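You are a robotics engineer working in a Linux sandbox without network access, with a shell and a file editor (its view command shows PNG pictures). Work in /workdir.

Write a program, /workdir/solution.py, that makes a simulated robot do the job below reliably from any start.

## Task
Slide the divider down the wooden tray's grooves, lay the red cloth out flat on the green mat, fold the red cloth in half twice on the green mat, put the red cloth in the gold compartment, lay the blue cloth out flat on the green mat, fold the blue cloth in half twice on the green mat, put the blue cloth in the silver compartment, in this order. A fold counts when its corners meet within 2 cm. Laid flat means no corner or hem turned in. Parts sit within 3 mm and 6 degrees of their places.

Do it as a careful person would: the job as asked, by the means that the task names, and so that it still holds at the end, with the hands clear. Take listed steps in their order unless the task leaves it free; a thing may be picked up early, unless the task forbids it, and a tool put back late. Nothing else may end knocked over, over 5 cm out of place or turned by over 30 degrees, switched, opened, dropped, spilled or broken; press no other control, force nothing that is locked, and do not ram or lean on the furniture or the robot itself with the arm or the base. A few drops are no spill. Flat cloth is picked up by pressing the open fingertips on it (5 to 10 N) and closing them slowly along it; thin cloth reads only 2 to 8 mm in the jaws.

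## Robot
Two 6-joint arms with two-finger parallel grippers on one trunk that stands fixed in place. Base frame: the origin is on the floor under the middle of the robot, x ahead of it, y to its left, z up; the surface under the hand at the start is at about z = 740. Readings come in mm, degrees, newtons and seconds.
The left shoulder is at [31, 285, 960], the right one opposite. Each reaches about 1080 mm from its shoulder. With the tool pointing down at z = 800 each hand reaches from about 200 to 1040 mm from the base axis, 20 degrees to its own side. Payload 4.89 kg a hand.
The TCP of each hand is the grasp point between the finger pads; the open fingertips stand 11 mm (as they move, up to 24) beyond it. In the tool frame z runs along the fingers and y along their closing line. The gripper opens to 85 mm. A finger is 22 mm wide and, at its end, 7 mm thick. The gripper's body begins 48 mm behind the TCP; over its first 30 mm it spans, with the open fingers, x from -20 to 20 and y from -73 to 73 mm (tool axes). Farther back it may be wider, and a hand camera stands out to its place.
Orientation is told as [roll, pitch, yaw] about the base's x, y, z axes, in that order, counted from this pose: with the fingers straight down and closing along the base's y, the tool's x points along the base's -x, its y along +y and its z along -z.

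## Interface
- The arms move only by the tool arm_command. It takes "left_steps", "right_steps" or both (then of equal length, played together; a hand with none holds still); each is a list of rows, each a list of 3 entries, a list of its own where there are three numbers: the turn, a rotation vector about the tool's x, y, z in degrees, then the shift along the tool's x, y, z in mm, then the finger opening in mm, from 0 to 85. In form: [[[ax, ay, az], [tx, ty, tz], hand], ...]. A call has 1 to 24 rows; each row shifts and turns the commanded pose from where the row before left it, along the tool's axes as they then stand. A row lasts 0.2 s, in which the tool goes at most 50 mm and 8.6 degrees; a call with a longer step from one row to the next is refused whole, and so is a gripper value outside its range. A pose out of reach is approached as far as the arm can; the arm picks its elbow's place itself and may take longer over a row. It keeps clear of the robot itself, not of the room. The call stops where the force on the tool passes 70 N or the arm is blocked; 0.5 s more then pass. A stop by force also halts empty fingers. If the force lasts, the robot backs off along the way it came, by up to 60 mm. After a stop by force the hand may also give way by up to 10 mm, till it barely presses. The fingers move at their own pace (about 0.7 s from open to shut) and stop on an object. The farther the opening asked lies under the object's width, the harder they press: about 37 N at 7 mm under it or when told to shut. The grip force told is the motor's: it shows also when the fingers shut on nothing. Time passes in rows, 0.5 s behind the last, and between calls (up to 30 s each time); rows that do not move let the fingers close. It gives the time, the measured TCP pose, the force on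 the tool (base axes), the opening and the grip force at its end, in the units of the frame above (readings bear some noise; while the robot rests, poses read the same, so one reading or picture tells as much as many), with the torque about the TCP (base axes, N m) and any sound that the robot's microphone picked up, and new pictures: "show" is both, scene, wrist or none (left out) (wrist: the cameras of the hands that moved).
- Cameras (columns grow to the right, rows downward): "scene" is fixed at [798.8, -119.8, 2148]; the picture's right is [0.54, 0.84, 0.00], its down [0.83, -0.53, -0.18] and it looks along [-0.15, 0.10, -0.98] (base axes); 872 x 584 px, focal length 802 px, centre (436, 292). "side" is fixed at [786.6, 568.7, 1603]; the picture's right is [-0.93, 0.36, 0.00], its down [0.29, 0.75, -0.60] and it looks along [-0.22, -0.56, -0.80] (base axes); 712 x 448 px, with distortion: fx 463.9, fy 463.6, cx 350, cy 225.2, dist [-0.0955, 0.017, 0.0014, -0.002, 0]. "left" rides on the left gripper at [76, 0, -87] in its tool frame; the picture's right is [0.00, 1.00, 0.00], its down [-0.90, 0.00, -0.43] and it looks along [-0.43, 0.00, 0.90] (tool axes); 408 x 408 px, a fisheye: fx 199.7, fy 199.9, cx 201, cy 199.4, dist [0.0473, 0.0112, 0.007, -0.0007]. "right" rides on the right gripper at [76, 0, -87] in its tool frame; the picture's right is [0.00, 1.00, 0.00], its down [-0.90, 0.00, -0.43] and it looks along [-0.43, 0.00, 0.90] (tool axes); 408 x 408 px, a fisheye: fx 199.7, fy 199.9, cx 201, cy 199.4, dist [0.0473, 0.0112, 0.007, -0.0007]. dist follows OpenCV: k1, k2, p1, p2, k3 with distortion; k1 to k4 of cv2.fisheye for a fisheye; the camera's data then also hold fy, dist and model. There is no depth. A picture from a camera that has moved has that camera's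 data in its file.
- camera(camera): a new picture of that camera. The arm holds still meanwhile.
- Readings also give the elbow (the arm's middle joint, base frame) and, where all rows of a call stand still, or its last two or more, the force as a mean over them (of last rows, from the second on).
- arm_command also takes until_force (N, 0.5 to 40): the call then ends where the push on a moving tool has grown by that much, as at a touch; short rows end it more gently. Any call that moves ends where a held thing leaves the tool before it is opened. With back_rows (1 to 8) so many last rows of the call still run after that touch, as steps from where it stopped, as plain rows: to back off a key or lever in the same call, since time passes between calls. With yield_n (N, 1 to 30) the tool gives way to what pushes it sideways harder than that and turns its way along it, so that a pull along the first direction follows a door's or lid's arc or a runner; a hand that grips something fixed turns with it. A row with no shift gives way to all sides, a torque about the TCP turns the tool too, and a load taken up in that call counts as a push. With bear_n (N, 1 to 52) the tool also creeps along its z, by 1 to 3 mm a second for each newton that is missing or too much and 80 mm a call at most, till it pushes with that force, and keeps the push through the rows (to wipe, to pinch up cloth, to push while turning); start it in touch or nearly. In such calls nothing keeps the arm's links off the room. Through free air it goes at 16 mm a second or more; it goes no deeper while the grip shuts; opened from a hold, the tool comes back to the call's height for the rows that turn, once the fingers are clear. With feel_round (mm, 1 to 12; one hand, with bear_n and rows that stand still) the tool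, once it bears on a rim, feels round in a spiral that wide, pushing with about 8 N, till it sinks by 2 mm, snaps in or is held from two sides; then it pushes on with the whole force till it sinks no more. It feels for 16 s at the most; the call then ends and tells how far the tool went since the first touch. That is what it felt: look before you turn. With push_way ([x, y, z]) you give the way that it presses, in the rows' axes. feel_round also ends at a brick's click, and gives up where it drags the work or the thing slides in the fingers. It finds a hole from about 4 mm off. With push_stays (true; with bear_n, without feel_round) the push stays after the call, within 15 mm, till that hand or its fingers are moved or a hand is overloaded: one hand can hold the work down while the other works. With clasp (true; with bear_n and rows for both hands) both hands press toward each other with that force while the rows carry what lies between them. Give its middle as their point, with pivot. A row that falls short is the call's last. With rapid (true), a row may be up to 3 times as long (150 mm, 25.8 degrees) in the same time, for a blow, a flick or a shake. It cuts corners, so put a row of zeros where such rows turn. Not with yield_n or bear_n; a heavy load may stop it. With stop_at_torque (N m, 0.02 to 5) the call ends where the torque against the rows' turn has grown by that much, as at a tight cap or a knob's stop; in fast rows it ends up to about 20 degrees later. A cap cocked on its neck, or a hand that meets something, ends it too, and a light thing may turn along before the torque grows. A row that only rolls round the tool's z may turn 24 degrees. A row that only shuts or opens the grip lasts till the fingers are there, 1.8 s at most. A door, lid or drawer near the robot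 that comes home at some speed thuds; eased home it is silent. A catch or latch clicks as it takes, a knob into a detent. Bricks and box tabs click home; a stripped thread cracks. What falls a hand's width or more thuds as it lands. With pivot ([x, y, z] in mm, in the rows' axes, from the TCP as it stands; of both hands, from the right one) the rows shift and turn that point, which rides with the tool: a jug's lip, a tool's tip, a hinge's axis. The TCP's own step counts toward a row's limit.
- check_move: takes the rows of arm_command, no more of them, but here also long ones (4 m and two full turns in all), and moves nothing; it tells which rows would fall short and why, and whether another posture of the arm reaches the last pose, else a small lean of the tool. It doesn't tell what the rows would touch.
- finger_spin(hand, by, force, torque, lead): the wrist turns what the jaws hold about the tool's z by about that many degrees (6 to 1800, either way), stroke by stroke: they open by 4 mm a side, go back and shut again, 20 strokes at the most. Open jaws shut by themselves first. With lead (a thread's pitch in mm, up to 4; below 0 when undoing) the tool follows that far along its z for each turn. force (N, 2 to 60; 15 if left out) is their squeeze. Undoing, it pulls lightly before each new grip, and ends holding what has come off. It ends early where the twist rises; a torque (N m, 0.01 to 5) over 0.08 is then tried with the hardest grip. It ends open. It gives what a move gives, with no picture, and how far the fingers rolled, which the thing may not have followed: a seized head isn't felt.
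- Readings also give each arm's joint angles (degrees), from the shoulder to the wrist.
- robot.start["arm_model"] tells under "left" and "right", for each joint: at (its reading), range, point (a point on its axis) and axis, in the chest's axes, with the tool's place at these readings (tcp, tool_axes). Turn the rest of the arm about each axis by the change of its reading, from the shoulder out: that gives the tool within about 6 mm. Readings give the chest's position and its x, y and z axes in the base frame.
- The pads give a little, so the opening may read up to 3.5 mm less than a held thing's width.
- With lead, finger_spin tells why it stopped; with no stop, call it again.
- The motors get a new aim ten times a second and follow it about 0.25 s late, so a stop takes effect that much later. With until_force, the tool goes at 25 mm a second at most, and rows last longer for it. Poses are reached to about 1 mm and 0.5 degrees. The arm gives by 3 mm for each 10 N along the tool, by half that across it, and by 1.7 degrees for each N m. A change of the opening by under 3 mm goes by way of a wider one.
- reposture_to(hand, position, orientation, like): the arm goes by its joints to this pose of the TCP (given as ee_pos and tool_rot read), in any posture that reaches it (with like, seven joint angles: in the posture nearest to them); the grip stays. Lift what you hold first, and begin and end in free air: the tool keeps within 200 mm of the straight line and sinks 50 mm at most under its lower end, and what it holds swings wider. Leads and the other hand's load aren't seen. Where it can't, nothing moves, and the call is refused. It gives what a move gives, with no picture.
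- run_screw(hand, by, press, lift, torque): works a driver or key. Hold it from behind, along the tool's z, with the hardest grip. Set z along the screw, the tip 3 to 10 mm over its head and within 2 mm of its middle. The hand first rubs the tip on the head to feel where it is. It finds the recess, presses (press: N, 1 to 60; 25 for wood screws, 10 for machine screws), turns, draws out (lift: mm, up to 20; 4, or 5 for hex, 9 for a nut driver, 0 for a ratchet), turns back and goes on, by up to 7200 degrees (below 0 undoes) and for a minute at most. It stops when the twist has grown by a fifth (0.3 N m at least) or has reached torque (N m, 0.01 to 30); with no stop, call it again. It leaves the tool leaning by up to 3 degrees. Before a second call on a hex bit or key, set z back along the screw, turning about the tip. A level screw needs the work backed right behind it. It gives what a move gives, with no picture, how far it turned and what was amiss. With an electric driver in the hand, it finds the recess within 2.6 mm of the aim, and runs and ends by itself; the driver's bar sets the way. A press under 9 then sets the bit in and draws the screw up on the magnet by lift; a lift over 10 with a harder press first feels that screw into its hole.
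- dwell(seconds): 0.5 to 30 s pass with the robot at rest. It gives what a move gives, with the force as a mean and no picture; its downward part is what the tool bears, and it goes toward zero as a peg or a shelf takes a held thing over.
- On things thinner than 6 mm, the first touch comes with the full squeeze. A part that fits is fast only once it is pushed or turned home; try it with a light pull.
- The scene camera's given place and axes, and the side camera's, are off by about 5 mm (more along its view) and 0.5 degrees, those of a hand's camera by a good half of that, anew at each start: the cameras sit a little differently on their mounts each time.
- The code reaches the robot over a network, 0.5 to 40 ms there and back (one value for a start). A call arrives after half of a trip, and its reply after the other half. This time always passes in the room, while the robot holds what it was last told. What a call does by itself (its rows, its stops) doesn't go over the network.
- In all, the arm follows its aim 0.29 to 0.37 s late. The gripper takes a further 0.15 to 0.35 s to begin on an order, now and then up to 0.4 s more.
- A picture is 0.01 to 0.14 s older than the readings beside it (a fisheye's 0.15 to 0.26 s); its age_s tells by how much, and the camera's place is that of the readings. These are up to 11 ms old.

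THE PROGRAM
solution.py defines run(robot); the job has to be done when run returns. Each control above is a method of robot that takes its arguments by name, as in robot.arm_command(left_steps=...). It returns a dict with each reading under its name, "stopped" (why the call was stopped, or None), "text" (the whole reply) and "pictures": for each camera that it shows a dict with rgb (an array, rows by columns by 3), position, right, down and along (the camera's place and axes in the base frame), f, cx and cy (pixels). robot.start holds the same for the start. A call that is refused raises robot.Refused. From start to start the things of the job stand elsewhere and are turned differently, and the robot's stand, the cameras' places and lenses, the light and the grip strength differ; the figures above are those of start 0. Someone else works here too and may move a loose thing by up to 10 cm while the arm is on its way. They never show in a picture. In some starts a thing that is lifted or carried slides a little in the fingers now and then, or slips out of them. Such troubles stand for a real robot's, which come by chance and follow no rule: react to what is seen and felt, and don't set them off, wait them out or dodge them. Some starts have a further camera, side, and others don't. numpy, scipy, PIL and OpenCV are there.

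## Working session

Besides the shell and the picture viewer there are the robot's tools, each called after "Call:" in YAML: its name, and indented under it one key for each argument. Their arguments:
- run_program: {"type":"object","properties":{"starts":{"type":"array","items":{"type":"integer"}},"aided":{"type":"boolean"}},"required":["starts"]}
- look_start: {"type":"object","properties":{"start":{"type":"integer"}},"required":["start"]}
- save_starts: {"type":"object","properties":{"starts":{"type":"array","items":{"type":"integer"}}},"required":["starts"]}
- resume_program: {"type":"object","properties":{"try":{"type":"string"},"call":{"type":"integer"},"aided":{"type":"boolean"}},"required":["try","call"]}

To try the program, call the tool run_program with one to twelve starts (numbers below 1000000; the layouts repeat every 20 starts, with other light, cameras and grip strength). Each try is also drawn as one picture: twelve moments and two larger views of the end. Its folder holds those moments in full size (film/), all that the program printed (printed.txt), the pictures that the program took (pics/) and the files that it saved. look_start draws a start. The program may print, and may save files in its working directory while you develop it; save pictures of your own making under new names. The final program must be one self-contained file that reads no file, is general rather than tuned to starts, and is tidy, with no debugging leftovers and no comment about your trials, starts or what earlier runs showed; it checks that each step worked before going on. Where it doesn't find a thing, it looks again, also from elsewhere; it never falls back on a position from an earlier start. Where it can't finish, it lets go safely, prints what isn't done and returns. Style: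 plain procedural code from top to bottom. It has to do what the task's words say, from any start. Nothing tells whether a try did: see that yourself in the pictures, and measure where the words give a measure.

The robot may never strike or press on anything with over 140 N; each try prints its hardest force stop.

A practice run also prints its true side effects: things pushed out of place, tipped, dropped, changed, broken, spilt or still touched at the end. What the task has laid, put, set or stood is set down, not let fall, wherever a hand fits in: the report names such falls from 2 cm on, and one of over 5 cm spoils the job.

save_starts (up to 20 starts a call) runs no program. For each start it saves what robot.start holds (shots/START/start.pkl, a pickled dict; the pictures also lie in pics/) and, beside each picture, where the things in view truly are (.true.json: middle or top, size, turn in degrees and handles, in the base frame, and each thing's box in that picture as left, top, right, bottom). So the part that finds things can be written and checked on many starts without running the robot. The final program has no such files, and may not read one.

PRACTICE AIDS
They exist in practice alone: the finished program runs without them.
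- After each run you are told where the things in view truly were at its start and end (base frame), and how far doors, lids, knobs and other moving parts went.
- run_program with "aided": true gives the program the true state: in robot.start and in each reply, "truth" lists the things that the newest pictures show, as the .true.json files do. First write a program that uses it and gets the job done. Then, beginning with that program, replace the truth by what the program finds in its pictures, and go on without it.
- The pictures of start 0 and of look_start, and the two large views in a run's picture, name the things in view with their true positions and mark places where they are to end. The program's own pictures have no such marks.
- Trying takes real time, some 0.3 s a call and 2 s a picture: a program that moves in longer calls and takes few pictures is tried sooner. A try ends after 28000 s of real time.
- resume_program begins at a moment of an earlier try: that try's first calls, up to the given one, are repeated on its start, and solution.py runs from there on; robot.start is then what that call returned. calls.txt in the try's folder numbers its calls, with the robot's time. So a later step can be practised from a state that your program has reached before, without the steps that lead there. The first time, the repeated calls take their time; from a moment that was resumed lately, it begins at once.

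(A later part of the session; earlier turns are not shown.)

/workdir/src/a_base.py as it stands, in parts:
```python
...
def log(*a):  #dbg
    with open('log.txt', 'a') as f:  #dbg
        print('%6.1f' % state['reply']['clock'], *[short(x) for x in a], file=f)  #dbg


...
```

View /workdir/pics/b.png

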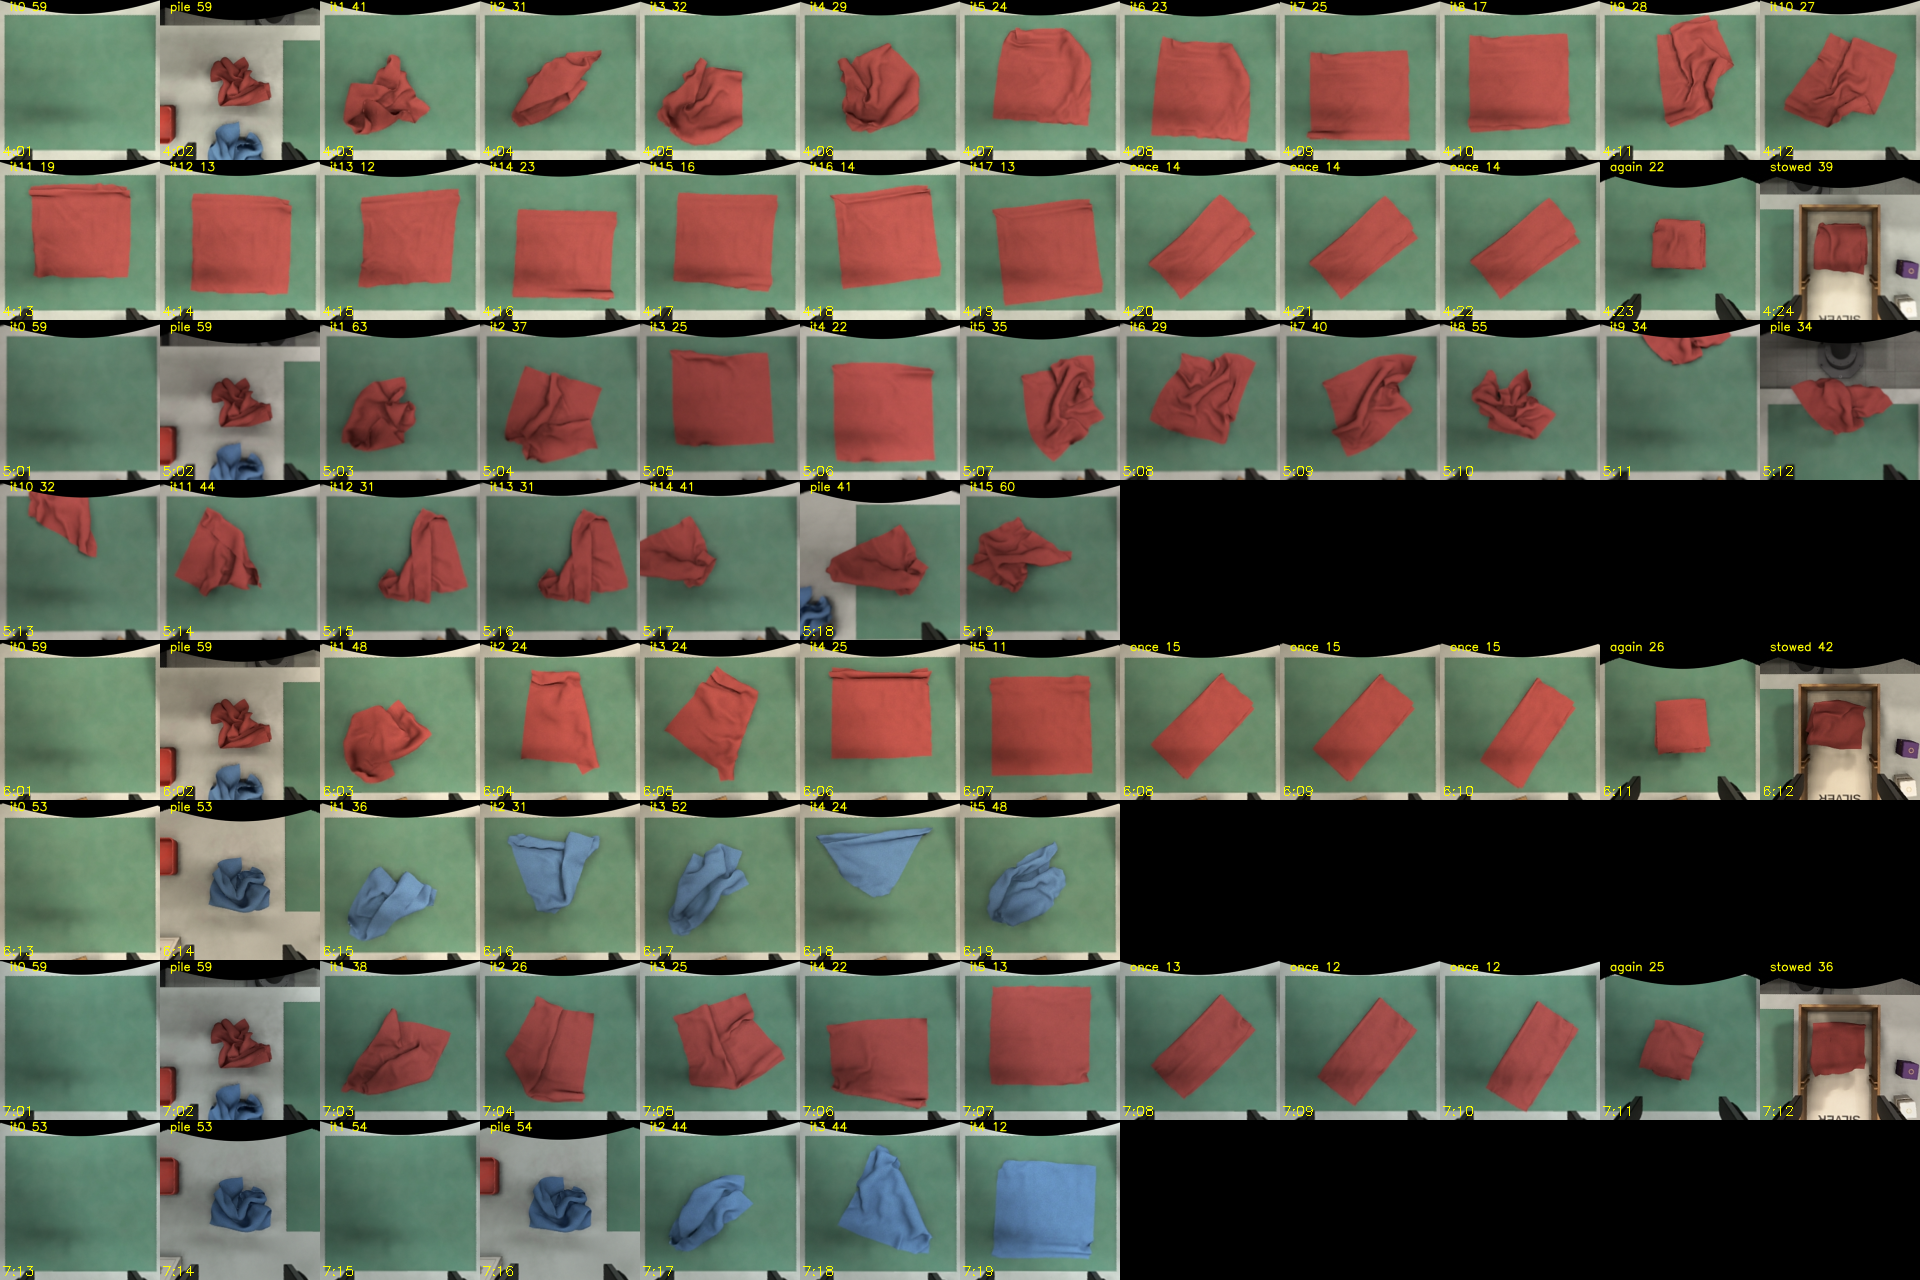

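View /workdir/pics/a.png

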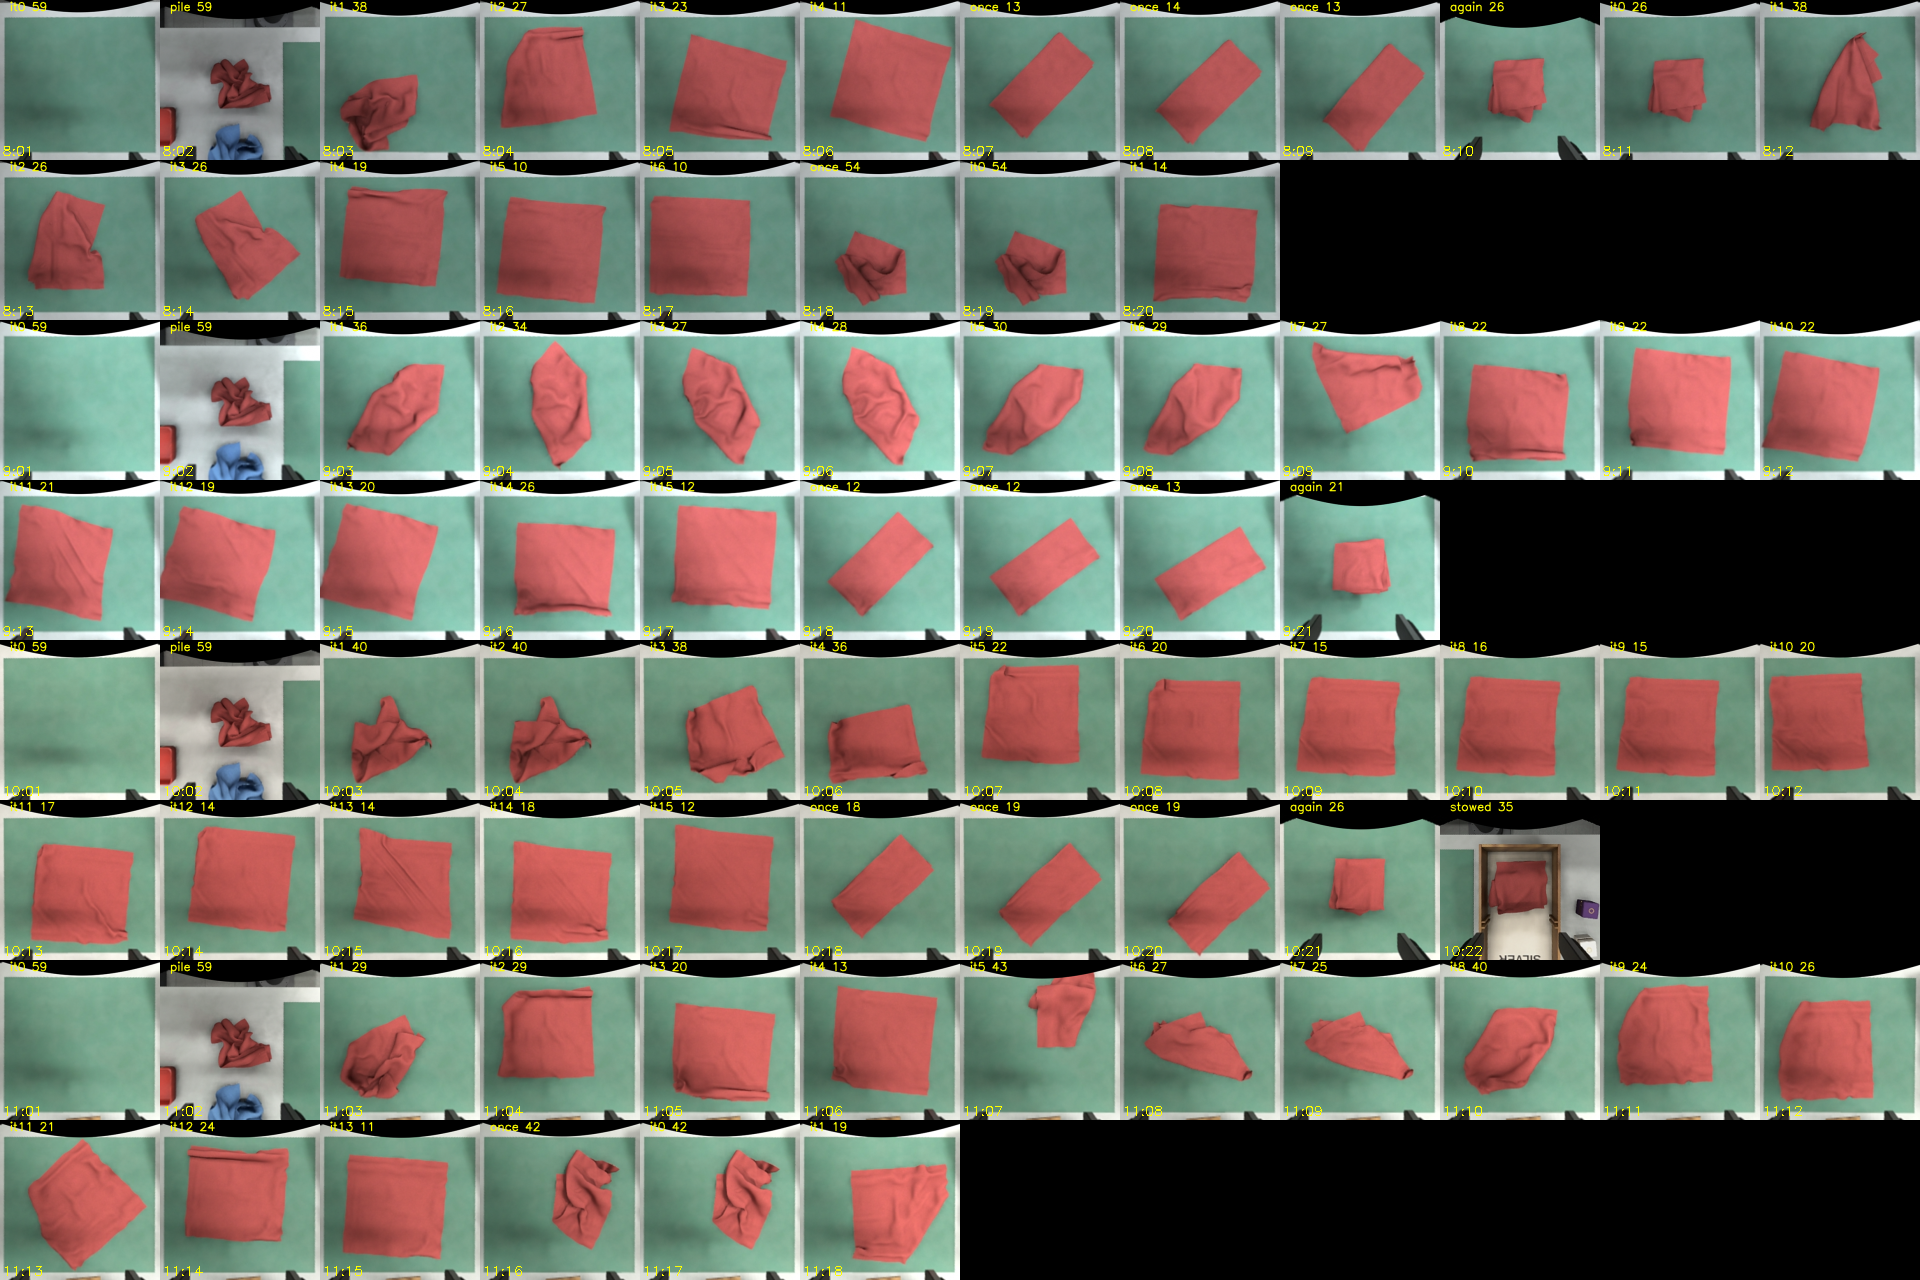

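```bash
cd /workdir && cat gg.py; sed -n '/LOOK 9 /,/LOOK 14 /p' runs/014_start5/log.txt | cut -c1-330
```

```text
import glob,re,sys
# grip force history from each pinch until release
for f in sorted(glob.glob(f'runs/{sys.argv[1]}/log.txt'),key=lambda d:int(d.split('start')[1].split('/')[0].split('_')[0])):
    L=open(f).read().splitlines(); res=[]
    for i,l in enumerate(L):
        if 'PINCH' in l and 'no touch' not in l:
            j=i+1
            while j<len(L) and 'LOOK' not in L[j]: j+=1
            k=i-1
            while ' move ' not in L[k]: k-=1
            mv=[L[k]]+[x for x in L[i:j] if ' move ' in x][:4]
            out=[]
            for h in 'lr':
                s=[re.search(r'\| %s e.*? o(\S+) g(\S+)'%h,m) for m in mv]
                if s[0]:
                    s=[(float(g[1]),int(g[2])) for g in s if g and float(g[1])<12]
                    if any(g<14 for o,g in s[1:]) and s[0][0]>0.8: out.append(h+':'+' '.join('%.1f/%d'%x for x in s))
            res.append('['+' | '.join(out)+']' if out else '.')
    print(f.split('start')[1].split('/')[0],''.join(res))
 178.5 LOOK 9 it7 area 37933.2 box [275.4, 201.5] mid [605.0, 52.1] top 781.0
 178.5 FLAW 99 0.588
 178.5 HEM [[493.0, 154.7], [559.0, -87.9], [0.965, 0.262]]
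 182.1 move 13 real 5 | l e[-1, 1, -3] p[517.3, 147.7, 872.3] r[0, 0, -75] f[0, 0, -1] o27.9 g0 | r e[-2, 0, -2] p[574.5, -68.6, 873.8] r[0, 0, 105] f[0, 1, 1] o27.5 g0
 183.5 move 4 real 5 | l e[-1, -1, -3] p[517.2, 146.4, 766.8] r[0, 0, -75] f[-1, 0, 0] o27.9 g0 | r e[-2, -1, -1] p[574.5, -69.3, 768.9] r[0, 0, 105] f[0, 0, 0] o27.5 g0
 184.6 move 2 real 8 | l e[0, 0, -4] p[517.5, 146.5, 766.1] r[0, 0, -75] f[-1, 1, 10] o28.2 g2 | r e[-1, -1, -3] p[575.1, -69.2, 766.5] r[0, 0, 105] f[0, 0, 5] o27.5 g0
 188.9 move 6 real 25 | l e[0, 0, 0] p[517.0, 146.2, 766.5] r[0, 0, -75] f[-2, 1, 6] o1.1 g33 | r e[0, 0, 0] p[575.2, -69.1, 766.9] r[0, 0, 105] f[-1, 1, 8] o1.8 g34
 188.9 PINCH [1.1, 1.8]
 190.2 move 10 real 8 | l e[-179, 26, -164] p[514.8, 146.2, 845.1] r[0, 0, -75] f[-2, 2, 1] o0.0 g26 | r e[-119, 34, -164] p[575.2, -67.7, 845.1] r[0, 0, 105] f[-2, 2, 0] o1.9 g34 EXTRA stopped in row 4 (left hand): the held thing left the tool; the commanded pose is now the measured one
 192.0 move 7 real 14 | l e[-67, 10, 6] p[626.8, 130.4, 1014.6] r[1, 0, -84] f[0, 0, 1] o0.0 g26 | r e[-46, 11, 3] p[647.6, -91.1, 1012.0] r[-1, 0, 96] f[0, 0, 1] o0.0 g27 EXTRA stopped in row 7 (right hand): the held thing left the tool; the commanded pose is now the measured one
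 193.9 move 2 real 4 | l e[1, 3, -5] p[695.1, 123.7, 1003.2] r[0, 0, -90] f[0, 1, -1] o0.0 g26 | r e[-2, 1, -3] p[692.1, -100.8, 1005.7] r[0, 0, 90] f[1, 0, 0] o0.0 g27
 199.1 move 18 real 12 | l e[-2, 0, -3] p[513.1, 120.4, 786.6] r[0, 0, -90] f[0, 0, -1] o0.0 g26 | r e[-2, 0, -2] p[513.0, -101.6, 788.0] r[0, 0, 90] f[0, 0, 0] o0.0 g28
 200.3 move 3 real 2 | l e[-2, 1, -3] p[529.5, 121.0, 768.3] r[0, 0, -90] f[0, -1, 0] o0.0 g26 | r e[-1, 1, -3] p[529.7, -100.8, 768.9] r[0, 0, 90] f[0, 0, 1] o0.0 g27
 201.4 move 2 real 3 | l e[-2, 1, -6] p[529.2, 121.1, 765.4] r[0, 0, -90] f[0, 0, 1] o0.0 g26 | r e[-2, 1, -5] p[529.4, -100.7, 766.3] r[0, 0, 90] f[1, 0, 1] o0.0 g28
 204.2 move 11 real 5 | l e[0, 0, 0] p[489.0, 120.6, 765.0] r[0, 0, -90] f[2, -1, 3] o28.7 g2 | r e[1, 0, -1] p[490.0, -100.8, 765.0] r[0, 0, 90] f[1, 0, 4] o28.0 g2
 205.5 move 3 real 3 | l e[1, 4, 0] p[490.0, 124.1, 865.4] r[0, 0, -90] f[0, 0, 0] o28.3 g0 | r e[-1, 3, -2] p[489.4, -97.7, 862.5] r[0, 0, 90] f[0, 0, 0] o27.6 g0
 208.8 move 13 real 5 | r e[1, -1, -2] p[670.3, 7.8, 933.5] r[0, 0, 0] f[1, 0, 0] o84.7 g0 | l e[1, -1, 2] p[520.7, 419.1, 1002.1] r[0, 0, -45] f[0, 0, -1] o28.3 g0
 208.8 LOOK 10 it8 area 21522.6 box [210.0, 160.7] mid [616.5, -12.3] top 796.0
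 208.8 FLAW 99 0.334
 208.8 HEM [[704.6, 48.7], [677.2, -62.8], [-0.971, 0.238]]
 212.7 move 10 real 6 | l e[1, 3, -2] p[685.0, 61.1, 873.2] r[-1, -12, -104] f[0, -1, 0] o28.3 g0 | r e[1, 1, -3] p[655.8, -60.6, 872.4] r[0, -12, 76] f[1, 0, -1] o28.2 g0
 215.0 move 4 real 12 | l e[1, 3, -1] p[682.6, 48.4, 768.2] r[0, -12, -104] f[0, 0, 1] o28.3 g0 | r e[0, -1, 0] p[657.6, -50.1, 768.8] r[0, -12, 76] f[0, 1, 4] o28.2 g0
 216.1 move 2 real 6 | l e[1, 3, -1] p[682.6, 48.0, 768.0] r[0, -12, -104] f[-2, 1, 6] o28.3 g1 | r e[0, -1, 0] p[657.7, -49.9, 768.7] r[0, -12, 76] f[0, -2, 6] o28.7 g0
 229.3 move 6 real 70 | l e[0, -1, 0] p[682.3, 47.1, 768.3] r[-1, -12, -104] f[0, 0, 6] o1.9 g34 | r e[-1, 1, 0] p[656.9, -48.8, 769.0] r[0, -12, 76] f[-1, 0, 7] o3.9 g5
 230.8 move 4 real 8 | l e[0, 0, -3] p[682.3, 47.0, 768.4] r[-1, -12, -104] f[1, 0, 2] o1.9 g34 | r e[0, 0, -3] p[656.9, -48.7, 769.2] r[0, -12, 76] f[0, 0, 4] o3.9 g5
 230.8 PINCH [1.9, 3.9]
 233.7 move 11 real 15 | l e[1, -3, -18] p[535.0, 54.3, 1040.3] r[-1, -12, -90] f[3, -10, -32] o1.5 g34 | r e[1, 4, -17] p[535.1, -34.4, 1040.6] r[1, -12, 90] f[4, 10, -32] o1.5 g34
 234.8 move 3 real 4 | l e[-1, -98, -25] p[533.1, 55.9, 1033.2] r[-1, -12, -90] f[2, -6, -18] o1.5 g34 | r e[-1, 100, -25] p[532.9, -35.6, 1033.2] r[1, -13, 90] f[2, 6, -21] o1.5 g33 EXTRA stopped in row 1 (right hand): the force on the tool changed by as much as was asked; the commanded pose now lies on the row's line, as far a
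 234.8 SPAN 76.6 from 85.9
 236.5 move 19 real 10 | l e[-313, 3, 271] p[400.5, 55.8, 1059.9] r[1, -13, -90] f[-2, 0, 1] o0.1 g28 | r e[-311, -2, 271] p[402.3, -35.9, 1060.2] r[-2, -12, 90] f[-1, 0, 1] o0.1 g28 EXTRA stopped in row 6 (left hand): the held thing left the tool; the commanded pose is now the measured one
 240.2 move 15 real 7 | l e[-1, 0, -8] p[711.8, 52.4, 780.9] r[0, -12, -90] f[0, 0, 0] o0.1 g28 | r e[-2, 0, -3] p[710.9, -34.4, 785.7] r[0, -12, 90] f[1, 1, -1] o0.1 g27
 241.4 move 3 real 2 | l e[1, 1, -4] p[697.7, 53.5, 767.3] r[0, -12, -90] f[2, 0, 2] o0.1 g27 | r e[-1, 0, -3] p[695.7, -33.8, 767.7] r[0, -12, 90] f[0, 1, -1] o0.1 g27
 242.5 move 2 real 2 | l e[0, 1, -4] p[697.5, 53.5, 767.3] r[0, -12, -90] f[1, 3, 4] o0.1 g27 | r e[-1, 0, -4] p[695.7, -33.8, 767.2] r[0, -12, 90] f[-2, -1, 6] o0.1 g27
 245.4 move 11 real 4 | l e[-1, -1, -1] p[736.5, 53.0, 766.7] r[-1, -12, -90] f[-1, 0, 3] o28.1 g0 | r e[-1, 0, 0] p[734.6, -33.7, 766.7] r[0, -12, 90] f[-3, 0, 5] o28.0 g1
 246.6 move 3 real 1 | l e[2, -1, -1] p[738.8, 52.2, 865.7] r[-1, -12, -90] f[0, 0, 0] o27.5 g0 | r e[3, -2, -2] p[737.6, -35.6, 865.2] r[0, -12, 90] f[0, 0, 1] o27.7 g0
 249.9 move 13 real 3 | r e[2, -1, -1] p[671.5, 8.6, 934.7] r[0, 0, 0] f[0, 1, 0] o84.7 g0 | l e[5, -1, 3] p[524.9, 419.4, 1003.3] r[0, 1, -45] f[-1, 0, 0] o27.5 g0
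 249.9 LOOK 11 it9 top 775.0
 253.3 move 12 real 3 | l e[4, -3, 0] p[698.5, -2.9, 1090.5] r[0, 1, 0] f[0, 0, 0] o85.1 g0 | r e[1, 2, -2] p[520.9, -418.4, 997.7] r[0, 0, 45] f[0, 0, -1] o84.7 g0
 253.3 SEARCH cloth_in left 0 [438.6, 6.1]
 257.0 move 12 real 4 | r e[3, 2, 0] p[496.5, 8.3, 910.9] r[0, 0, 0] f[0, 0, 0] o84.7 g0 | l e[3, 0, 2] p[523.0, 419.6, 1002.2] r[0, 0, -45] f[0, -1, 0] o85.1 g0
 257.0 LOOK 12 pile area 22772.7 box [191.9, 187.6] mid [418.5, 10.8] top 775.0
 257.0 FLAW 99 0.353
 257.0 HEM None
 259.2 move 3 real 3 | r e[3, -2, 2] p[406.1, -94.9, 907.7] r[0, 0, -16] f[0, 0, -1] o31.7 g0 | l e[3, -1, 3] p[523.0, 419.3, 1002.8] r[0, 0, -45] f[0, 0, 0] o85.1 g0
 260.1 move 1 real 1 | r e[4, -4, 1] p[406.3, -97.3, 876.7] r[0, 0, -16] f[1, -1, -1] o31.7 g0
 261.6 move 4 real 4 | r e[2, -2, 0] p[404.9, -95.0, 769.4] r[0, 0, -16] f[-1, 0, 0] o31.7 g0
 262.6 move 2 real 5 | r e[2, -2, -4] p[404.8, -95.3, 765.4] r[0, 0, -16] f[0, 0, 0] o31.7 g0
 263.7 move 2 real 9 | r e[0, 0, -1] p[404.9, -94.9, 764.6] r[0, 0, -16] f[-1, 0, 8] o32.1 g1
 267.1 move 7 real 33 | r e[0, 0, 1] p[405.3, -95.0, 765.8] r[0, 0, -16] f[1, 1, 5] o1.9 g34
 267.1 PINCH [1.9]
 269.6 move 12 real 25 | r e[-80, -91, -48] p[470.6, -18.2, 1088.1] r[1, 0, 13] f[0, -1, 1] o0.0 g24 EXTRA stopped in row 10 (right hand): the held thing left the tool; the commanded pose is now the measured one
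 271.0 move 4 real 7 | r e[2, -2, -4] p[552.1, 70.8, 1132.0] r[0, 0, 44] f[-1, 0, -1] o0.0 g24
 274.7 move 15 real 7 | r e[1, -4, -5] p[721.2, -101.2, 768.7] r[0, 0, 45] f[1, 0, 0] o0.0 g25
 275.8 move 2 real 2 | r e[1, -5, -8] p[721.0, -101.4, 765.9] r[0, 0, 45] f[0, -1, 0] o0.0 g24
 278.8 move 8 real 5 | r e[0, 0, -2] p[720.8, -101.1, 764.4] r[0, 0, 45] f[-2, 0, 3] o38.3 g0
 280.1 move 3 real 2 | r e[-2, 0, 0] p[718.5, -100.7, 864.8] r[0, 0, 45] f[1, 1, 0] o38.3 g0
 282.3 move 8 real 4 | r e[0, 0, -2] p[669.2, 9.1, 933.9] r[0, 0, 0] f[0, 1, 0] o85.2 g0 | l e[0, 0, 0] p[520.3, 420.1, 999.6] r[0, 0, -45] f[0, 0, 0] o85.1 g0
 282.3 LOOK 13 it10 area 16589.6 box [188.2, 149.2] mid [511.0, -35.0] top 773.0
 282.3 FLAW 99 0.257
 282.3 HEM [[443.4, 29.7], [428.8, -112.8], [0.995, -0.102]]
 285.5 move 11 real 4 | l e[-1, 3, 1] p[463.3, 24.3, 876.8] r[0, -5, -96] f[1, 0, -1] o27.7 g0 | r e[2, 1, 2] p[453.7, -107.4, 877.6] r[0, -5, 84] f[0, 0, -1] o28.6 g0
 287.0 move 4 real 9 | l e[-3, 0, 0] p[461.0, 15.6, 769.3] r[-1, -5, -96] f[0, 0, 1] o27.7 g0 | r e[1, 2, 0] p[452.8, -101.0, 769.3] r[0, -5, 84] f[0, 0, 0] o28.6 g0
 288.1 move 2 real 9 | l e[-3, -1, -2] p[460.8, 15.0, 767.5] r[0, -5, -96] f[0, 0, 7] o27.7 g0 | r e[1, 2, -2] p[453.1, -100.9, 767.2] r[0, -5, 84] f[0, 0, 6] o28.6 g0
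 290.7 move 6 real 29 | l e[1, 0, 1] p[461.7, 14.9, 768.1] r[-1, -5, -96] f[0, 1, 7] o1.8 g32 | r e[0, 1, 0] p[453.2, -100.1, 767.5] r[0, -5, 84] f[2, -3, 7] o1.7 g34
 290.7 PINCH [1.8, 1.7]
 293.0 move 12 real 23 | l e[-140, -32, -41] p[554.5, 36.5, 1017.6] r[0, -5, -94] f[0, 0, -1] o0.0 g20 | r e[-146, -33, -40] p[548.3, -83.3, 1018.6] r[0, -5, 86] f[0, 0, -2] o1.7 g34 EXTRA stopped in row 9 (left hand): the held thing left the tool; the commanded pose is now the measured one
 294.6 move 5 real 8 | l e[-2, -2, -3] p[692.2, 66.3, 1055.2] r[0, -5, -90] f[-1, 0, 0] o0.0 g20 | r e[-7, -1, -10] p[687.5, -50.9, 1048.2] r[2, -4, 90] f[-13, 1, -20] o1.7 g34
 299.1 move 19 real 20 | l e[0, -3, 0] p[514.8, 65.9, 789.8] r[0, -5, -90] f[0, 0, 0] o0.0 g20 | r e[-2, -1, -3] p[512.9, -51.5, 786.8] r[0, -5, 90] f[1, 0, 0] o1.7 g34
 300.4 move 3 real 5 | l e[-1, -2, -1] p[530.4, 66.6, 770.2] r[0, -5, -90] f[1, 0, 0] o0.0 g19 | r e[-2, -1, 1] p[529.3, -51.5, 772.9] r[0, -5, 90] f[-1, -1, 6] o1.7 g34
 301.4 move 2 real 5 | l e[-1, -2, -4] p[530.2, 66.4, 767.2] r[0, -5, -90] f[0, 0, 0] o0.0 g20 | r e[-2, -2, 2] p[529.4, -51.6, 773.2] r[0, -5, 90] f[-1, 0, 4] o1.7 g34
 304.3 move 11 real 12 | l e[1, 0, -1] p[490.8, 66.2, 765.8] r[0, -5, -90] f[1, 0, 3] o28.5 g0 | r e[1, 1, -6] p[490.2, -50.8, 767.0] r[0, -5, 90] f[1, 0, 5] o28.7 g1
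 305.6 move 3 real 4 | l e[2, 0, -5] p[493.2, 66.0, 861.0] r[0, -5, -90] f[0, 0, 0] o28.5 g0 | r e[2, -1, -2] p[492.0, -51.8, 864.8] r[0, -5, 90] f[1, 0, 0] o28.6 g0
 308.8 move 13 real 3 | r e[0, 0, -4] p[668.9, 9.7, 931.8] r[0, 0, 0] f[-1, -1, 1] o85.2 g0 | l e[-1, -1, 1] p[519.3, 418.9, 1001.0] r[0, 0, -45] f[0, 0, 0] o28.5 g0
 308.8 LOOK 14 it11 area 27793.3 box [212.8, 204.5] mid [609.0, -26.1] top 785.0
```

```bash
cd /workdir && sed -n '/LOOK 2 /,/LOOK 5 /p' runs/014_start7/log.txt | cut -c1-300; ls runs/014_start7; head -c 1500 runs/014_start7/calls.txt
```

```text
  33.5 LOOK 2 pile area 12648.6 box [139.4, 136.7] mid [543.9, -292.2] top 800.0
  33.5 FLAW 99 0.196
  33.5 HEM None
  35.4 move 5 real 1 | r e[-1, -1, 0] p[571.0, -237.3, 905.1] r[0, 0, 42] f[0, 1, 0] o32.3 g0 | l e[1, 0, -1] p[520.9, 420.2, 999.2] r[0, 0, -45] f[0, 0, 0] o85.3 g0
  36.2 move 1 real 1 | r e[-1, -1, -1] p[570.8, -237.2, 874.7] r[0, 0, 42] f[0, -1, 0] o32.3 g0
  37.7 move 4 real 2 | r e[-1, -1, 0] p[571.2, -237.2, 769.4] r[0, 0, 42] f[0, -1, 1] o32.3 g0
  38.7 move 2 real 4 | r e[-1, -1, -3] p[571.3, -237.2, 766.1] r[0, 0, 42] f[0, -1, 5] o32.3 g1
  41.6 move 7 real 15 | r e[0, 0, 1] p[571.8, -236.9, 767.3] r[0, 0, 42] f[1, 0, 5] o2.1 g26
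  41.6 PINCH [2.1]
  44.8 move 12 real 12 | r e[-1, 0, -3] p[550.7, 78.2, 1132.4] r[0, 0, 45] f[0, -1, 0] o2.1 g27
  46.4 move 5 real 5 | r e[0, -1, -2] p[551.4, 77.1, 1133.2] r[0, 0, 45] f[0, -1, 0] o2.1 g26
  50.0 move 15 real 12 | r e[0, 0, -1] p[721.6, -91.8, 771.9] r[0, 0, 45] f[0, 0, 1] o2.1 g26
  51.1 move 2 real 5 | r e[0, 0, -2] p[721.7, -92.2, 771.1] r[0, 0, 45] f[0, 1, 3] o2.1 g27
  54.9 move 8 real 13 | r e[0, 0, -6] p[722.0, -92.5, 765.4] r[0, 0, 45] f[0, 0, 4] o38.0 g1
  56.2 move 3 real 3 | r e[0, 0, -2] p[721.8, -92.6, 863.7] r[0, 0, 45] f[-1, 0, -1] o38.0 g0
  58.4 move 8 real 2 | r e[-1, 1, -2] p[669.3, 14.8, 933.7] r[0, 0, 0] f[0, 1, 1] o85.3 g0 | l e[0, 1, 0] p[519.8, 420.6, 1000.3] r[0, 0, -45] f[0, 0, 0] o85.3 g0
  58.4 LOOK 3 it1 area 33831.1 box [262.0, 185.8] mid [663.6, 7.1] top 779.0
  58.4 FLAW 99 0.524
  58.4 HEM [[587.3, 143.7], [697.8, 92.8], [-0.419, -0.908]]
  63.2 move 19 real 3 | l e[0, 0, 1] p[576.8, 124.6, 876.2] r[0, -10, -25] f[0, 0, 0] o28.0 g0 | r e[-1, 0, -2] p[689.0, 72.0, 873.3] r[0, -10, 155] f[0, 0, 0] o27.4 g0
  64.6 move 4 real 4 | l e[0, -1, 0] p[587.2, 119.0, 768.9] r[0, -11, -25] f[-1, 1, 0] o28.0 g0 | r e[-1, 0, -1] p[679.3, 77.1, 767.8] r[0, -10, 155] f[0, 0, 1] o28.0 g0
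  65.7 move 2 real 4 | l e[1, -1, -1] p[587.5, 119.2, 767.7] r[0, -11, -25] f[-2, 0, 6] o28.6 g0 | r e[0, 1, -2] p[679.6, 77.7, 767.4] r[0, -10, 155] f[0, -3, 10] o28.4 g1
  72.9 move 6 real 25 | l e[0, 0, 0] p[587.5, 118.7, 768.2] r[0, -11, -25] f[-2, 0, 7] o2.5 g8 | r e[0, 0, 0] p[679.3, 78.0, 767.9] r[0, -10, 155] f[1, 2, 8] o2.0 g9
  72.9 PINCH [2.5, 2.0]
  76.2 move 13 real 18 | l e[0, 1, -3] p[535.0, 65.4, 1054.9] r[0, -10, -90] f[0, 0, 0] o2.0 g8 | r e[0, 0, -4] p[535.0, -37.0, 1053.6] r[0, -10, 90] f[0, 0, 0] o2.0 g8
  77.3 move 2 real 4 | l e[0, -88, -3] p[535.1, 69.9, 1054.6] r[0, -11, -90] f[1, 1, 1] o2.0 g7 | r e[0, 89, -3] p[535.1, -40.9, 1054.6] r[0, -10, 90] f[0, 0, 1] o2.0 g8 EXTRA stopped in row 1 (left hand): the force on the tool changed by as much as was asked; the commanded pose now lies on the row'
  77.3 SPAN 97.7 from 92.7
  81.8 move 19 real 23 | l e[0, 0, 0] p[714.2, 67.9, 788.7] r[0, -10, -90] f[0, 0, 0] o2.0 g8 | r e[-1, 0, 0] p[713.7, -39.2, 788.7] r[0, -10, 90] f[1, 0, 0] o2.0 g9
  83.0 move 3 real 11 | l e[0, 0, 0] p[698.3, 67.9, 771.1] r[0, -10, -90] f[0, 0, 1] o2.0 g8 | r e[1, 0, 0] p[699.1, -38.8, 770.8] r[0, -10, 90] f[0, 0, 1] o2.0 g9
  84.1 move 2 real 8 | l e[0, 0, -2] p[698.9, 67.1, 769.1] r[0, -10, -90] f[-1, 1, 2] o2.0 g8 | r e[1, 0, -3] p[699.3, -39.0, 768.4] r[0, -10, 90] f[-1, 0, 0] o2.0 g9
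  86.9 move 11 real 28 | l e[0, 0, -1] p[738.7, 67.3, 767.7] r[0, -10, -90] f[-1, 0, 6] o28.4 g1 | r e[-1, 1, -1] p[738.1, -37.9, 767.1] r[0, -10, 90] f[-1, 0, 5] o28.6 g0
  88.2 move 3 real 8 | l e[-1, 0, -3] p[738.0, 67.0, 865.1] r[0, -10, -90] f[0, -1, 0] o28.4 g0 | r e[0, -1, -3] p[738.5, -38.6, 864.5] r[0, -10, 90] f[0, 0, 1] o27.8 g0
  91.4 move 13 real 4 | r e[1, 0, -2] p[671.0, 14.3, 933.5] r[0, 0, 0] f[0, 1, 0] o85.0 g0 | l e[-1, -2, -2] p[518.8, 417.9, 998.5] r[0, 0, -45] f[0, 0, 0] o28.4 g0
  91.4 LOOK 4 it2 area 42679.4 box [263.3, 213.2] mid [630.5, -15.8] top 767.0
  91.4 FLAW 99 0.662
  91.4 HEM [[538.8, 100.2], [754.6, 72.6], [-0.127, -0.992]]
  91.4 ROUND 52.3
  95.0 move 9 real 5 | l e[-1, 0, -1] p[664.5, 58.0, 874.4] r[0, 0, -116] f[0, 0, 0] o5.0 g0 | r e[1, -1, -3] p[603.2, -70.3, 872.8] r[0, 0, 64] f[0, 0, 0] o3.7 g0
  97.3 move 4 real 10 | l e[0, 0, -2] p[665.3, 57.8, 767.4] r[0, 0, -116] f[-1, 0, -1] o5.0 g0 | r e[0, 0, -2] p[602.9, -69.6, 767.6] r[0, 0, 64] f[0, 0, 1] o3.7 g0
  98.4 move 2 real 7 | l e[0, 0, -2] p[665.2, 57.6, 767.0] r[0, 0, -116] f[0, 1, 8] o5.0 g0 | r e[1, 0, -2] p[603.2, -69.5, 766.9] r[0, 0, 64] f[0, -1, 6] o3.7 g0
 101.6 move 13 real 25 | l e[0, 0, 0] p[577.9, 87.5, 766.6] r[0, 0, -64] f[1, 0, 4] o4.1 g0 | r e[0, 0, 0] p[641.3, -41.3, 766.7] r[0, 0, 116] f[-1, -1, 6] o3.7 g0
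 102.9 move 3 real 7 | l e[0, -1, -3] p[577.7, 86.6, 863.8] r[0, 0, -64] f[0, 0, 0] o5.1 g0 | r e[0, 0, -2] p[641.0, -41.3, 864.2] r[0, 0, 116] f[0, 0, 0] o3.7 g0
 106.7 move 16 real 4 | r e[0, 0, -2] p[670.5, 14.3, 933.0] r[0, 0, 0] f[1, 0, -1] o85.2 g0 | l e[0, -1, -2] p[519.8, 418.6, 998.5] r[0, 0, -45] f[0, 0, 1] o5.1 g0
 106.7 LOOK 5 it3 area 44216.7 box [247.0, 230.4] mid [615.8, 31.9] top 766.0
calls.txt
film
film.png
log.txt
pics
printed.txt
s01_search_mat_in.pkl
s02_search_tray_in.pkl
s03_tray.pkl
s04_search_cloth_in.pkl
s05_edge.pkl
s06_edge.pkl
s07_edge.pkl
s08_edge.pkl
s09_search_cloth_in.pkl
s10_search_cloth_in.pkl
solution.py
v01.pkl
v01.png
v02.pkl
v02.png
v03.pkl
v03.png
v04.pkl
v04.png
v05.pkl
v05.png
v06.pkl
v06.png
v07.pkl
v07.png
v08.pkl
v08.png
v09.pkl
v09.png
v10.pkl
v10.png
v11.pkl
v11.png
v12.pkl
v12.png
v13.pkl
v13.png
v14.pkl
v14.png
v15.pkl
v15.png
v16.pkl
v16.png
v17.pkl
v17.png
v18.pkl
v18.png
v19.pkl
v19.png
1 4.1 s arm_command
2 4.1 s camera
3 7.6 s arm_command
4 7.6 s camera
5 10.7 s arm_command
6 10.7 s camera
7 12.6 s arm_command
8 15.7 s arm_command
9 16.7 s arm_command
10 18.9 s arm_command
11 19.0 s camera
12 23.3 s arm_command
13 23.4 s camera
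14 26.6 s arm_command
15 26.6 s camera
16 30.0 s arm_command
17 30.0 s camera
18 33.5 s arm_command
19 33.5 s camera
20 35.4 s arm_command
21 36.2 s arm_command
22 37.7 s arm_command
23 38.7 s arm_command
24 41.6 s arm_command
25 44.8 s arm_command
26 46.4 s arm_command
27 50.0 s arm_command
28 51.1 s arm_command
29 54.9 s arm_command
30 56.2 s arm_command
31 58.4 s arm_command
32 58.5 s camera
33 63.2 s arm_command
34 64.6 s arm_command
35 65.7 s arm_command
36 72.9 s arm_command
37 76.2 s arm_command
38 77.3 s arm_command
39 81.8 s arm_command
40 83.0 s arm_command
41 84.1 s arm_command
42 86.9 s arm_command
43 88.2 s arm_command
44 91.4 s arm_command
45 91.4 s camera
46 95.0 s arm_command
47 97.3 s arm_command
48 98.4 s arm_command
49 101.6 s arm_command
50 102.9 s arm_command
51 106.7 s arm_command
52 106.8 s camera
53 110.2 s arm_command
54 111.7 s arm_command
55 112.7 s arm_command
56 120.4 s arm_command
57 123.0 s arm_command
58 127.3 s arm_command
59 128.5 s arm_command
60 129.6 s arm_command
61 132.4 s arm_command
62 133.7 s arm_command
63 136.9 s arm_command
64 136.9 s camera
65 140.2 s arm_command
66 141.6 s arm_command
67 142.7 s arm_command
68 147.1 s arm_command
69 149.8 s arm_command
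70 154.0 s arm_command
71 155.3 s 
```

```bash
cd /workdir && cat > fl.py <<'E'
import glob,re,sys
for f in sorted(glob.glob(f'runs/{sys.argv[1]}/log.txt'),key=lambda d:int(d.split('start')[1].split('/')[0].split('_')[0])):
    out=[]
    for l in open(f):
        w=l.split()
        if len(w)<2: continue
        if w[1]=='LOOK': n=w[2]; top=float(w[-1])-741 if 'top' in l else 0
        if w[1]=='LOOK' and not w[3].startswith(('it','pile')): out.append('<%s>'%w[3])
        if w[1]=='FLAW': out.append('%s:%s'%(n,('c%.0f'%(100*float(w[3])) if w[2]=='99' else 'F%.0f/%.0f/t%.0f'%(float(w[2]),100*float(w[3]),top))))
        if w[1]=='HEM': out.append('shake' if w[2]=='None' else 'lay')
        if w[1]=='ROUND': out[-1]='round' if out[-1]=='lay' else out[-1]+' round'
        if w[1] in('SMOOTH','WIPE','STRETCH'): out.append(w[1].lower()+(w[2].split('.')[0] if w[1]=='SMOOTH' else ''))
    print(f.split('start')[1].split('/')[0],' '.join(out))
E
python3 fl.py '014_*'; sed -n '/LOOK 6 /,/LOOK 8 /p' runs/014_start5/log.txt | cut -c1-300
```

```text
0 2:c20 shake 3:c42 shake 4:c35 lay 5:c40 lay 6:c42 lay 7:c42 lay 8:c80 lay 9:c83 lay 10:c80 lay 11:c77 lay 12:c83 smooth45 13:F29/90/t16 lay 14:F20/91/t15 smooth45 15:F6/95/t11 <once> <once> <once> <again> <stowed>
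1 2:c20 shake 3:c46 lay 4:c66 lay 5:F24/88/t25 smooth45 6:F18/95/t21 wipe 7:c87 lay 8:F13/90/t13 wipe 9:F14/93/t11 wipe 10:F16/91/t11 wipe 11:F10/95/t9 wipe 12:F11/92/t11 round 13:F24/92/t14 lay 14:F7/95/t13 <once> <once> <once> <again> 19:c27 lay 20:c52 round
2 2:c20 shake 3:c37 shake 4:c49 lay 5:F20/88/t18 smooth45 6:F7/95/t12 wipe 7:F17/89/t15 wipe 8:F18/92/t11 wipe 9:F20/89/t21 wipe 10:F12/93/t12 lay 11:F36/89/t21 smooth45 12:F10/95/t13 wipe 13:F16/89/t17 wipe 14:c87 round 15:c85 lay 16:F25/90/t17 smooth45 17:F10/94/t12 <once> <once> <once> <again> <stowed>
3 2:c20 shake 3:c45 lay 4:c46 shake 5:c46 shake 6:c27 shake 7:c28 shake 8:c35 lay 9:c84 smooth45 10:F29/91/t17 lay 11:F31/89/t20 lay 12:c86 smooth45 13:F19/93/t18 wipe 14:c87 lay 15:c85 lay 16:c86 smooth45 17:F22/92/t19 wipe 18:c87 lay 19:F26/90/t17 smooth45
4 2:c20 shake 3:c38 shake 4:c34 shake 5:c51 round 6:c53 lay 7:c83 smooth45 8:c88 lay 9:c87 smooth45 10:F20/93/t17 wipe 11:c58 round 12:c65 lay 13:F20/90/t19 smooth45 14:F8/96/t13 wipe 15:c85 lay 16:c86 smooth45 17:F25/90/t16 lay 18:F14/92/t14 smooth45 19:F8/94/t13 <once> <once> <once> <again> <stowed>
5 2:c19 shake 3:c38 shake 4:c67 lay 5:F22/90/t25 smooth45 6:F14/96/t22 wipe 7:c57 round 8:c63 round 9:c59 lay 10:c33 lay 12:c35 shake 13:c26 lay 14:c43 lay 15:c46 shake 16:c46 shake 18:c42 lay 19:c39 lay
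6 2:c20 shake 3:c45 lay 4:c58 round 5:c56 lay 6:c86 smooth45 7:F2/98/t11 <once> <once> <once> <again> <stowed> 14:c24 shake 15:c39 lay 16:c46 shake 17:c41 lay 18:c46 shake 19:c41 shake
7 2:c20 shake 3:c52 lay 4:c66 round 5:c68 lay 6:c78 lay 7:F6/97/t13 <once> <once> <once> <again> <stowed> 14:c25 shake 16:c26 shake 17:c37 shake 18:c57 lay 19:F13/96/t12 smooth45
8 2:c20 shake 3:c40 lay 4:c76 lay 5:F36/91/t23 smooth40 6:F3/99/t11 <once> <once> <once> <again> 11:c29 lay 12:c44 shake 13:c58 round 14:c60 lay 15:F17/91/t19 smooth45 16:F7/96/t10 wipe 17:F6/96/t10 <once> 19:c35 lay 20:F17/91/t14 smooth45
9 2:c19 shake 3:c52 round 4:c52 round 5:c53 lay 6:c53 shake 7:c52 lay 8:c52 lay 9:c61 lay 10:c88 smooth45 11:F9/96/t22 wipe 12:F8/96/t22 wipe 13:F19/89/t21 wipe 14:F17/92/t19 wipe 15:F8/94/t20 lay 16:c84 smooth45 17:F6/96/t12 <once> <once> <once> <again>
10 2:c20 shake 3:c37 shake 4:c38 lay 5:c64 lay 6:c58 lay 7:F25/88/t22 smooth45 8:F23/91/t20 wipe 9:F20/89/t15 wipe 10:F18/90/t16 wipe 11:F18/90/t15 wipe 12:F18/88/t20 lay 13:F13/90/t17 smooth45 14:F11/94/t14 wipe 15:c85 lay 16:F21/90/t18 smooth45 17:F8/94/t12 <once> <once> <once> <again> <stowed>
11 2:c20 shake 3:c44 lay 4:c78 lay 5:c88 smooth45 6:F11/96/t13 wipe 7:c35 shake 8:c41 lay 9:c40 shake 10:c56 lay 11:c84 smooth45 12:c86 round 13:c86 lay 14:F21/88/t24 smooth45 15:F7/96/t11 <once> 17:c42 lay 18:c76 lay
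 129.4 LOOK 6 it4 area 61851.9 box [258.8, 254.6] mid [635.6, 17.8] top 763.0
 129.4 FLAW 13.7 0.959
 129.4 VARIANT pull 4
 129.4 VARIANT wipe 2.5
 129.4 WIPE 13.7 [-115.9, 89.3] [0.999, 0.032] left
 134.3 move 19 real 3 | l e[2, 0, -2] p[559.0, 108.4, 873.2] r[0, 0, -25] f[0, 0, -1] o12.3 g0 | r e[1, -1, -3] p[730.5, 28.1, 872.6] r[0, 0, 156] f[1, -1, -1] o11.6 g0
 135.7 move 4 real 2 | l e[3, -2, -2] p[560.0, 106.0, 767.3] r[0, 0, -25] f[0, 0, 0] o12.3 g0 | r e[1, 0, -2] p[730.4, 29.0, 767.2] r[0, 0, 155] f[1, -1, 0] o11.6 g0
 136.8 move 2 real 2 | l e[3, -2, -3] p[560.0, 105.9, 766.8] r[0, 0, -25] f[-1, 1, 7] o12.3 g0 | r e[1, 0, -3] p[730.4, 29.1, 767.0] r[0, 0, 155] f[-1, 0, 4] o11.6 g0
 137.9 move 2 real 2 | l e[0, 0, 0] p[560.0, 105.9, 766.9] r[0, 0, -25] f[-1, 0, 3] o12.3 g0
 139.3 move 4 real 3 | r e[-1, 1, 0] p[733.2, 28.2, 766.7] r[0, 0, 156] f[-5, 1, 13] o11.6 g0
 142.0 move 10 real 8 | l e[1, 0, 0] p[506.4, 130.2, 766.9] r[0, 0, -25] f[4, -1, 5] o12.3 g0
 143.2 move 3 real 4 | l e[1, 0, 2] p[507.1, 130.5, 869.4] r[0, 0, -25] f[1, -1, 0] o12.3 g0 | r e[-2, -3, -12] p[729.4, 26.2, 854.6] r[0, -1, 156] f[-10, 2, -3] o11.4 g0
 148.1 move 21 real 6 | r e[2, -2, -6] p[671.1, 7.5, 929.2] r[0, 0, 0] f[1, 0, 0] o85.3 g0 | l e[-1, 0, -1] p[518.8, 420.5, 999.3] r[0, 0, -45] f[0, -1, 1] o12.3 g0
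 148.1 LOOK 7 it5 area 36828.8 box [252.1, 193.4] mid [626.7, 70.0] top 776.0
 148.1 FLAW 99 0.571
 148.1 HEM [[761.2, 43.9], [540.6, -38.1], [-0.349, 0.937]]
 148.1 ROUND -65.4
 152.1 move 15 real 2 | l e[0, 0, 1] p[573.8, 126.4, 876.2] r[0, 0, -57] f[0, 0, 0] o4.8 g0 | r e[2, -3, -5] p[657.3, -1.7, 870.2] r[0, 0, 123] f[0, -1, 0] o3.2 g0
 153.6 move 4 real 3 | l e[-1, 2, -1] p[572.8, 128.4, 768.6] r[0, 0, -57] f[0, -1, 3] o4.8 g0 | r e[1, -1, -3] p[656.5, 0.0, 766.8] r[0, 0, 123] f[0, -1, 5] o3.2 g1
 154.6 move 2 real 3 | l e[-1, 2, -1] p[572.7, 128.2, 768.4] r[0, 0, -57] f[0, 0, 5] o4.8 g1 | r e[1, -1, -3] p[656.4, 0.0, 766.8] r[0, 0, 123] f[0, -1, 5] o3.2 g0
 158.3 move 15 real 12 | l e[-1, -1, -2] p[644.0, 82.8, 766.9] r[0, 0, -122] f[-5, 1, 6] o3.1 g0 | r e[1, 1, 0] p[563.4, -47.2, 766.9] r[0, 0, 58] f[2, 0, 4] o3.2 g0
 159.6 move 3 real 4 | l e[1, 0, -2] p[645.3, 82.5, 865.1] r[0, 0, -122] f[0, -1, 1] o2.5 g0 | r e[-1, -3, -4] p[562.4, -50.2, 862.9] r[0, 0, 57] f[0, 0, 0] o3.2 g0
 162.6 move 12 real 2 | r e[-1, 0, -3] p[667.7, 9.3, 932.7] r[0, 0, 0] f[0, -1, 1] o84.7 g0 | l e[0, 2, -5] p[519.9, 422.2, 995.2] r[0, 0, -45] f[0, 1, -1] o2.5 g0
 162.6 LOOK 8 it6 area 40491.6 box [242.5, 205.3] mid [582.3, 15.2] top 770.0
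```

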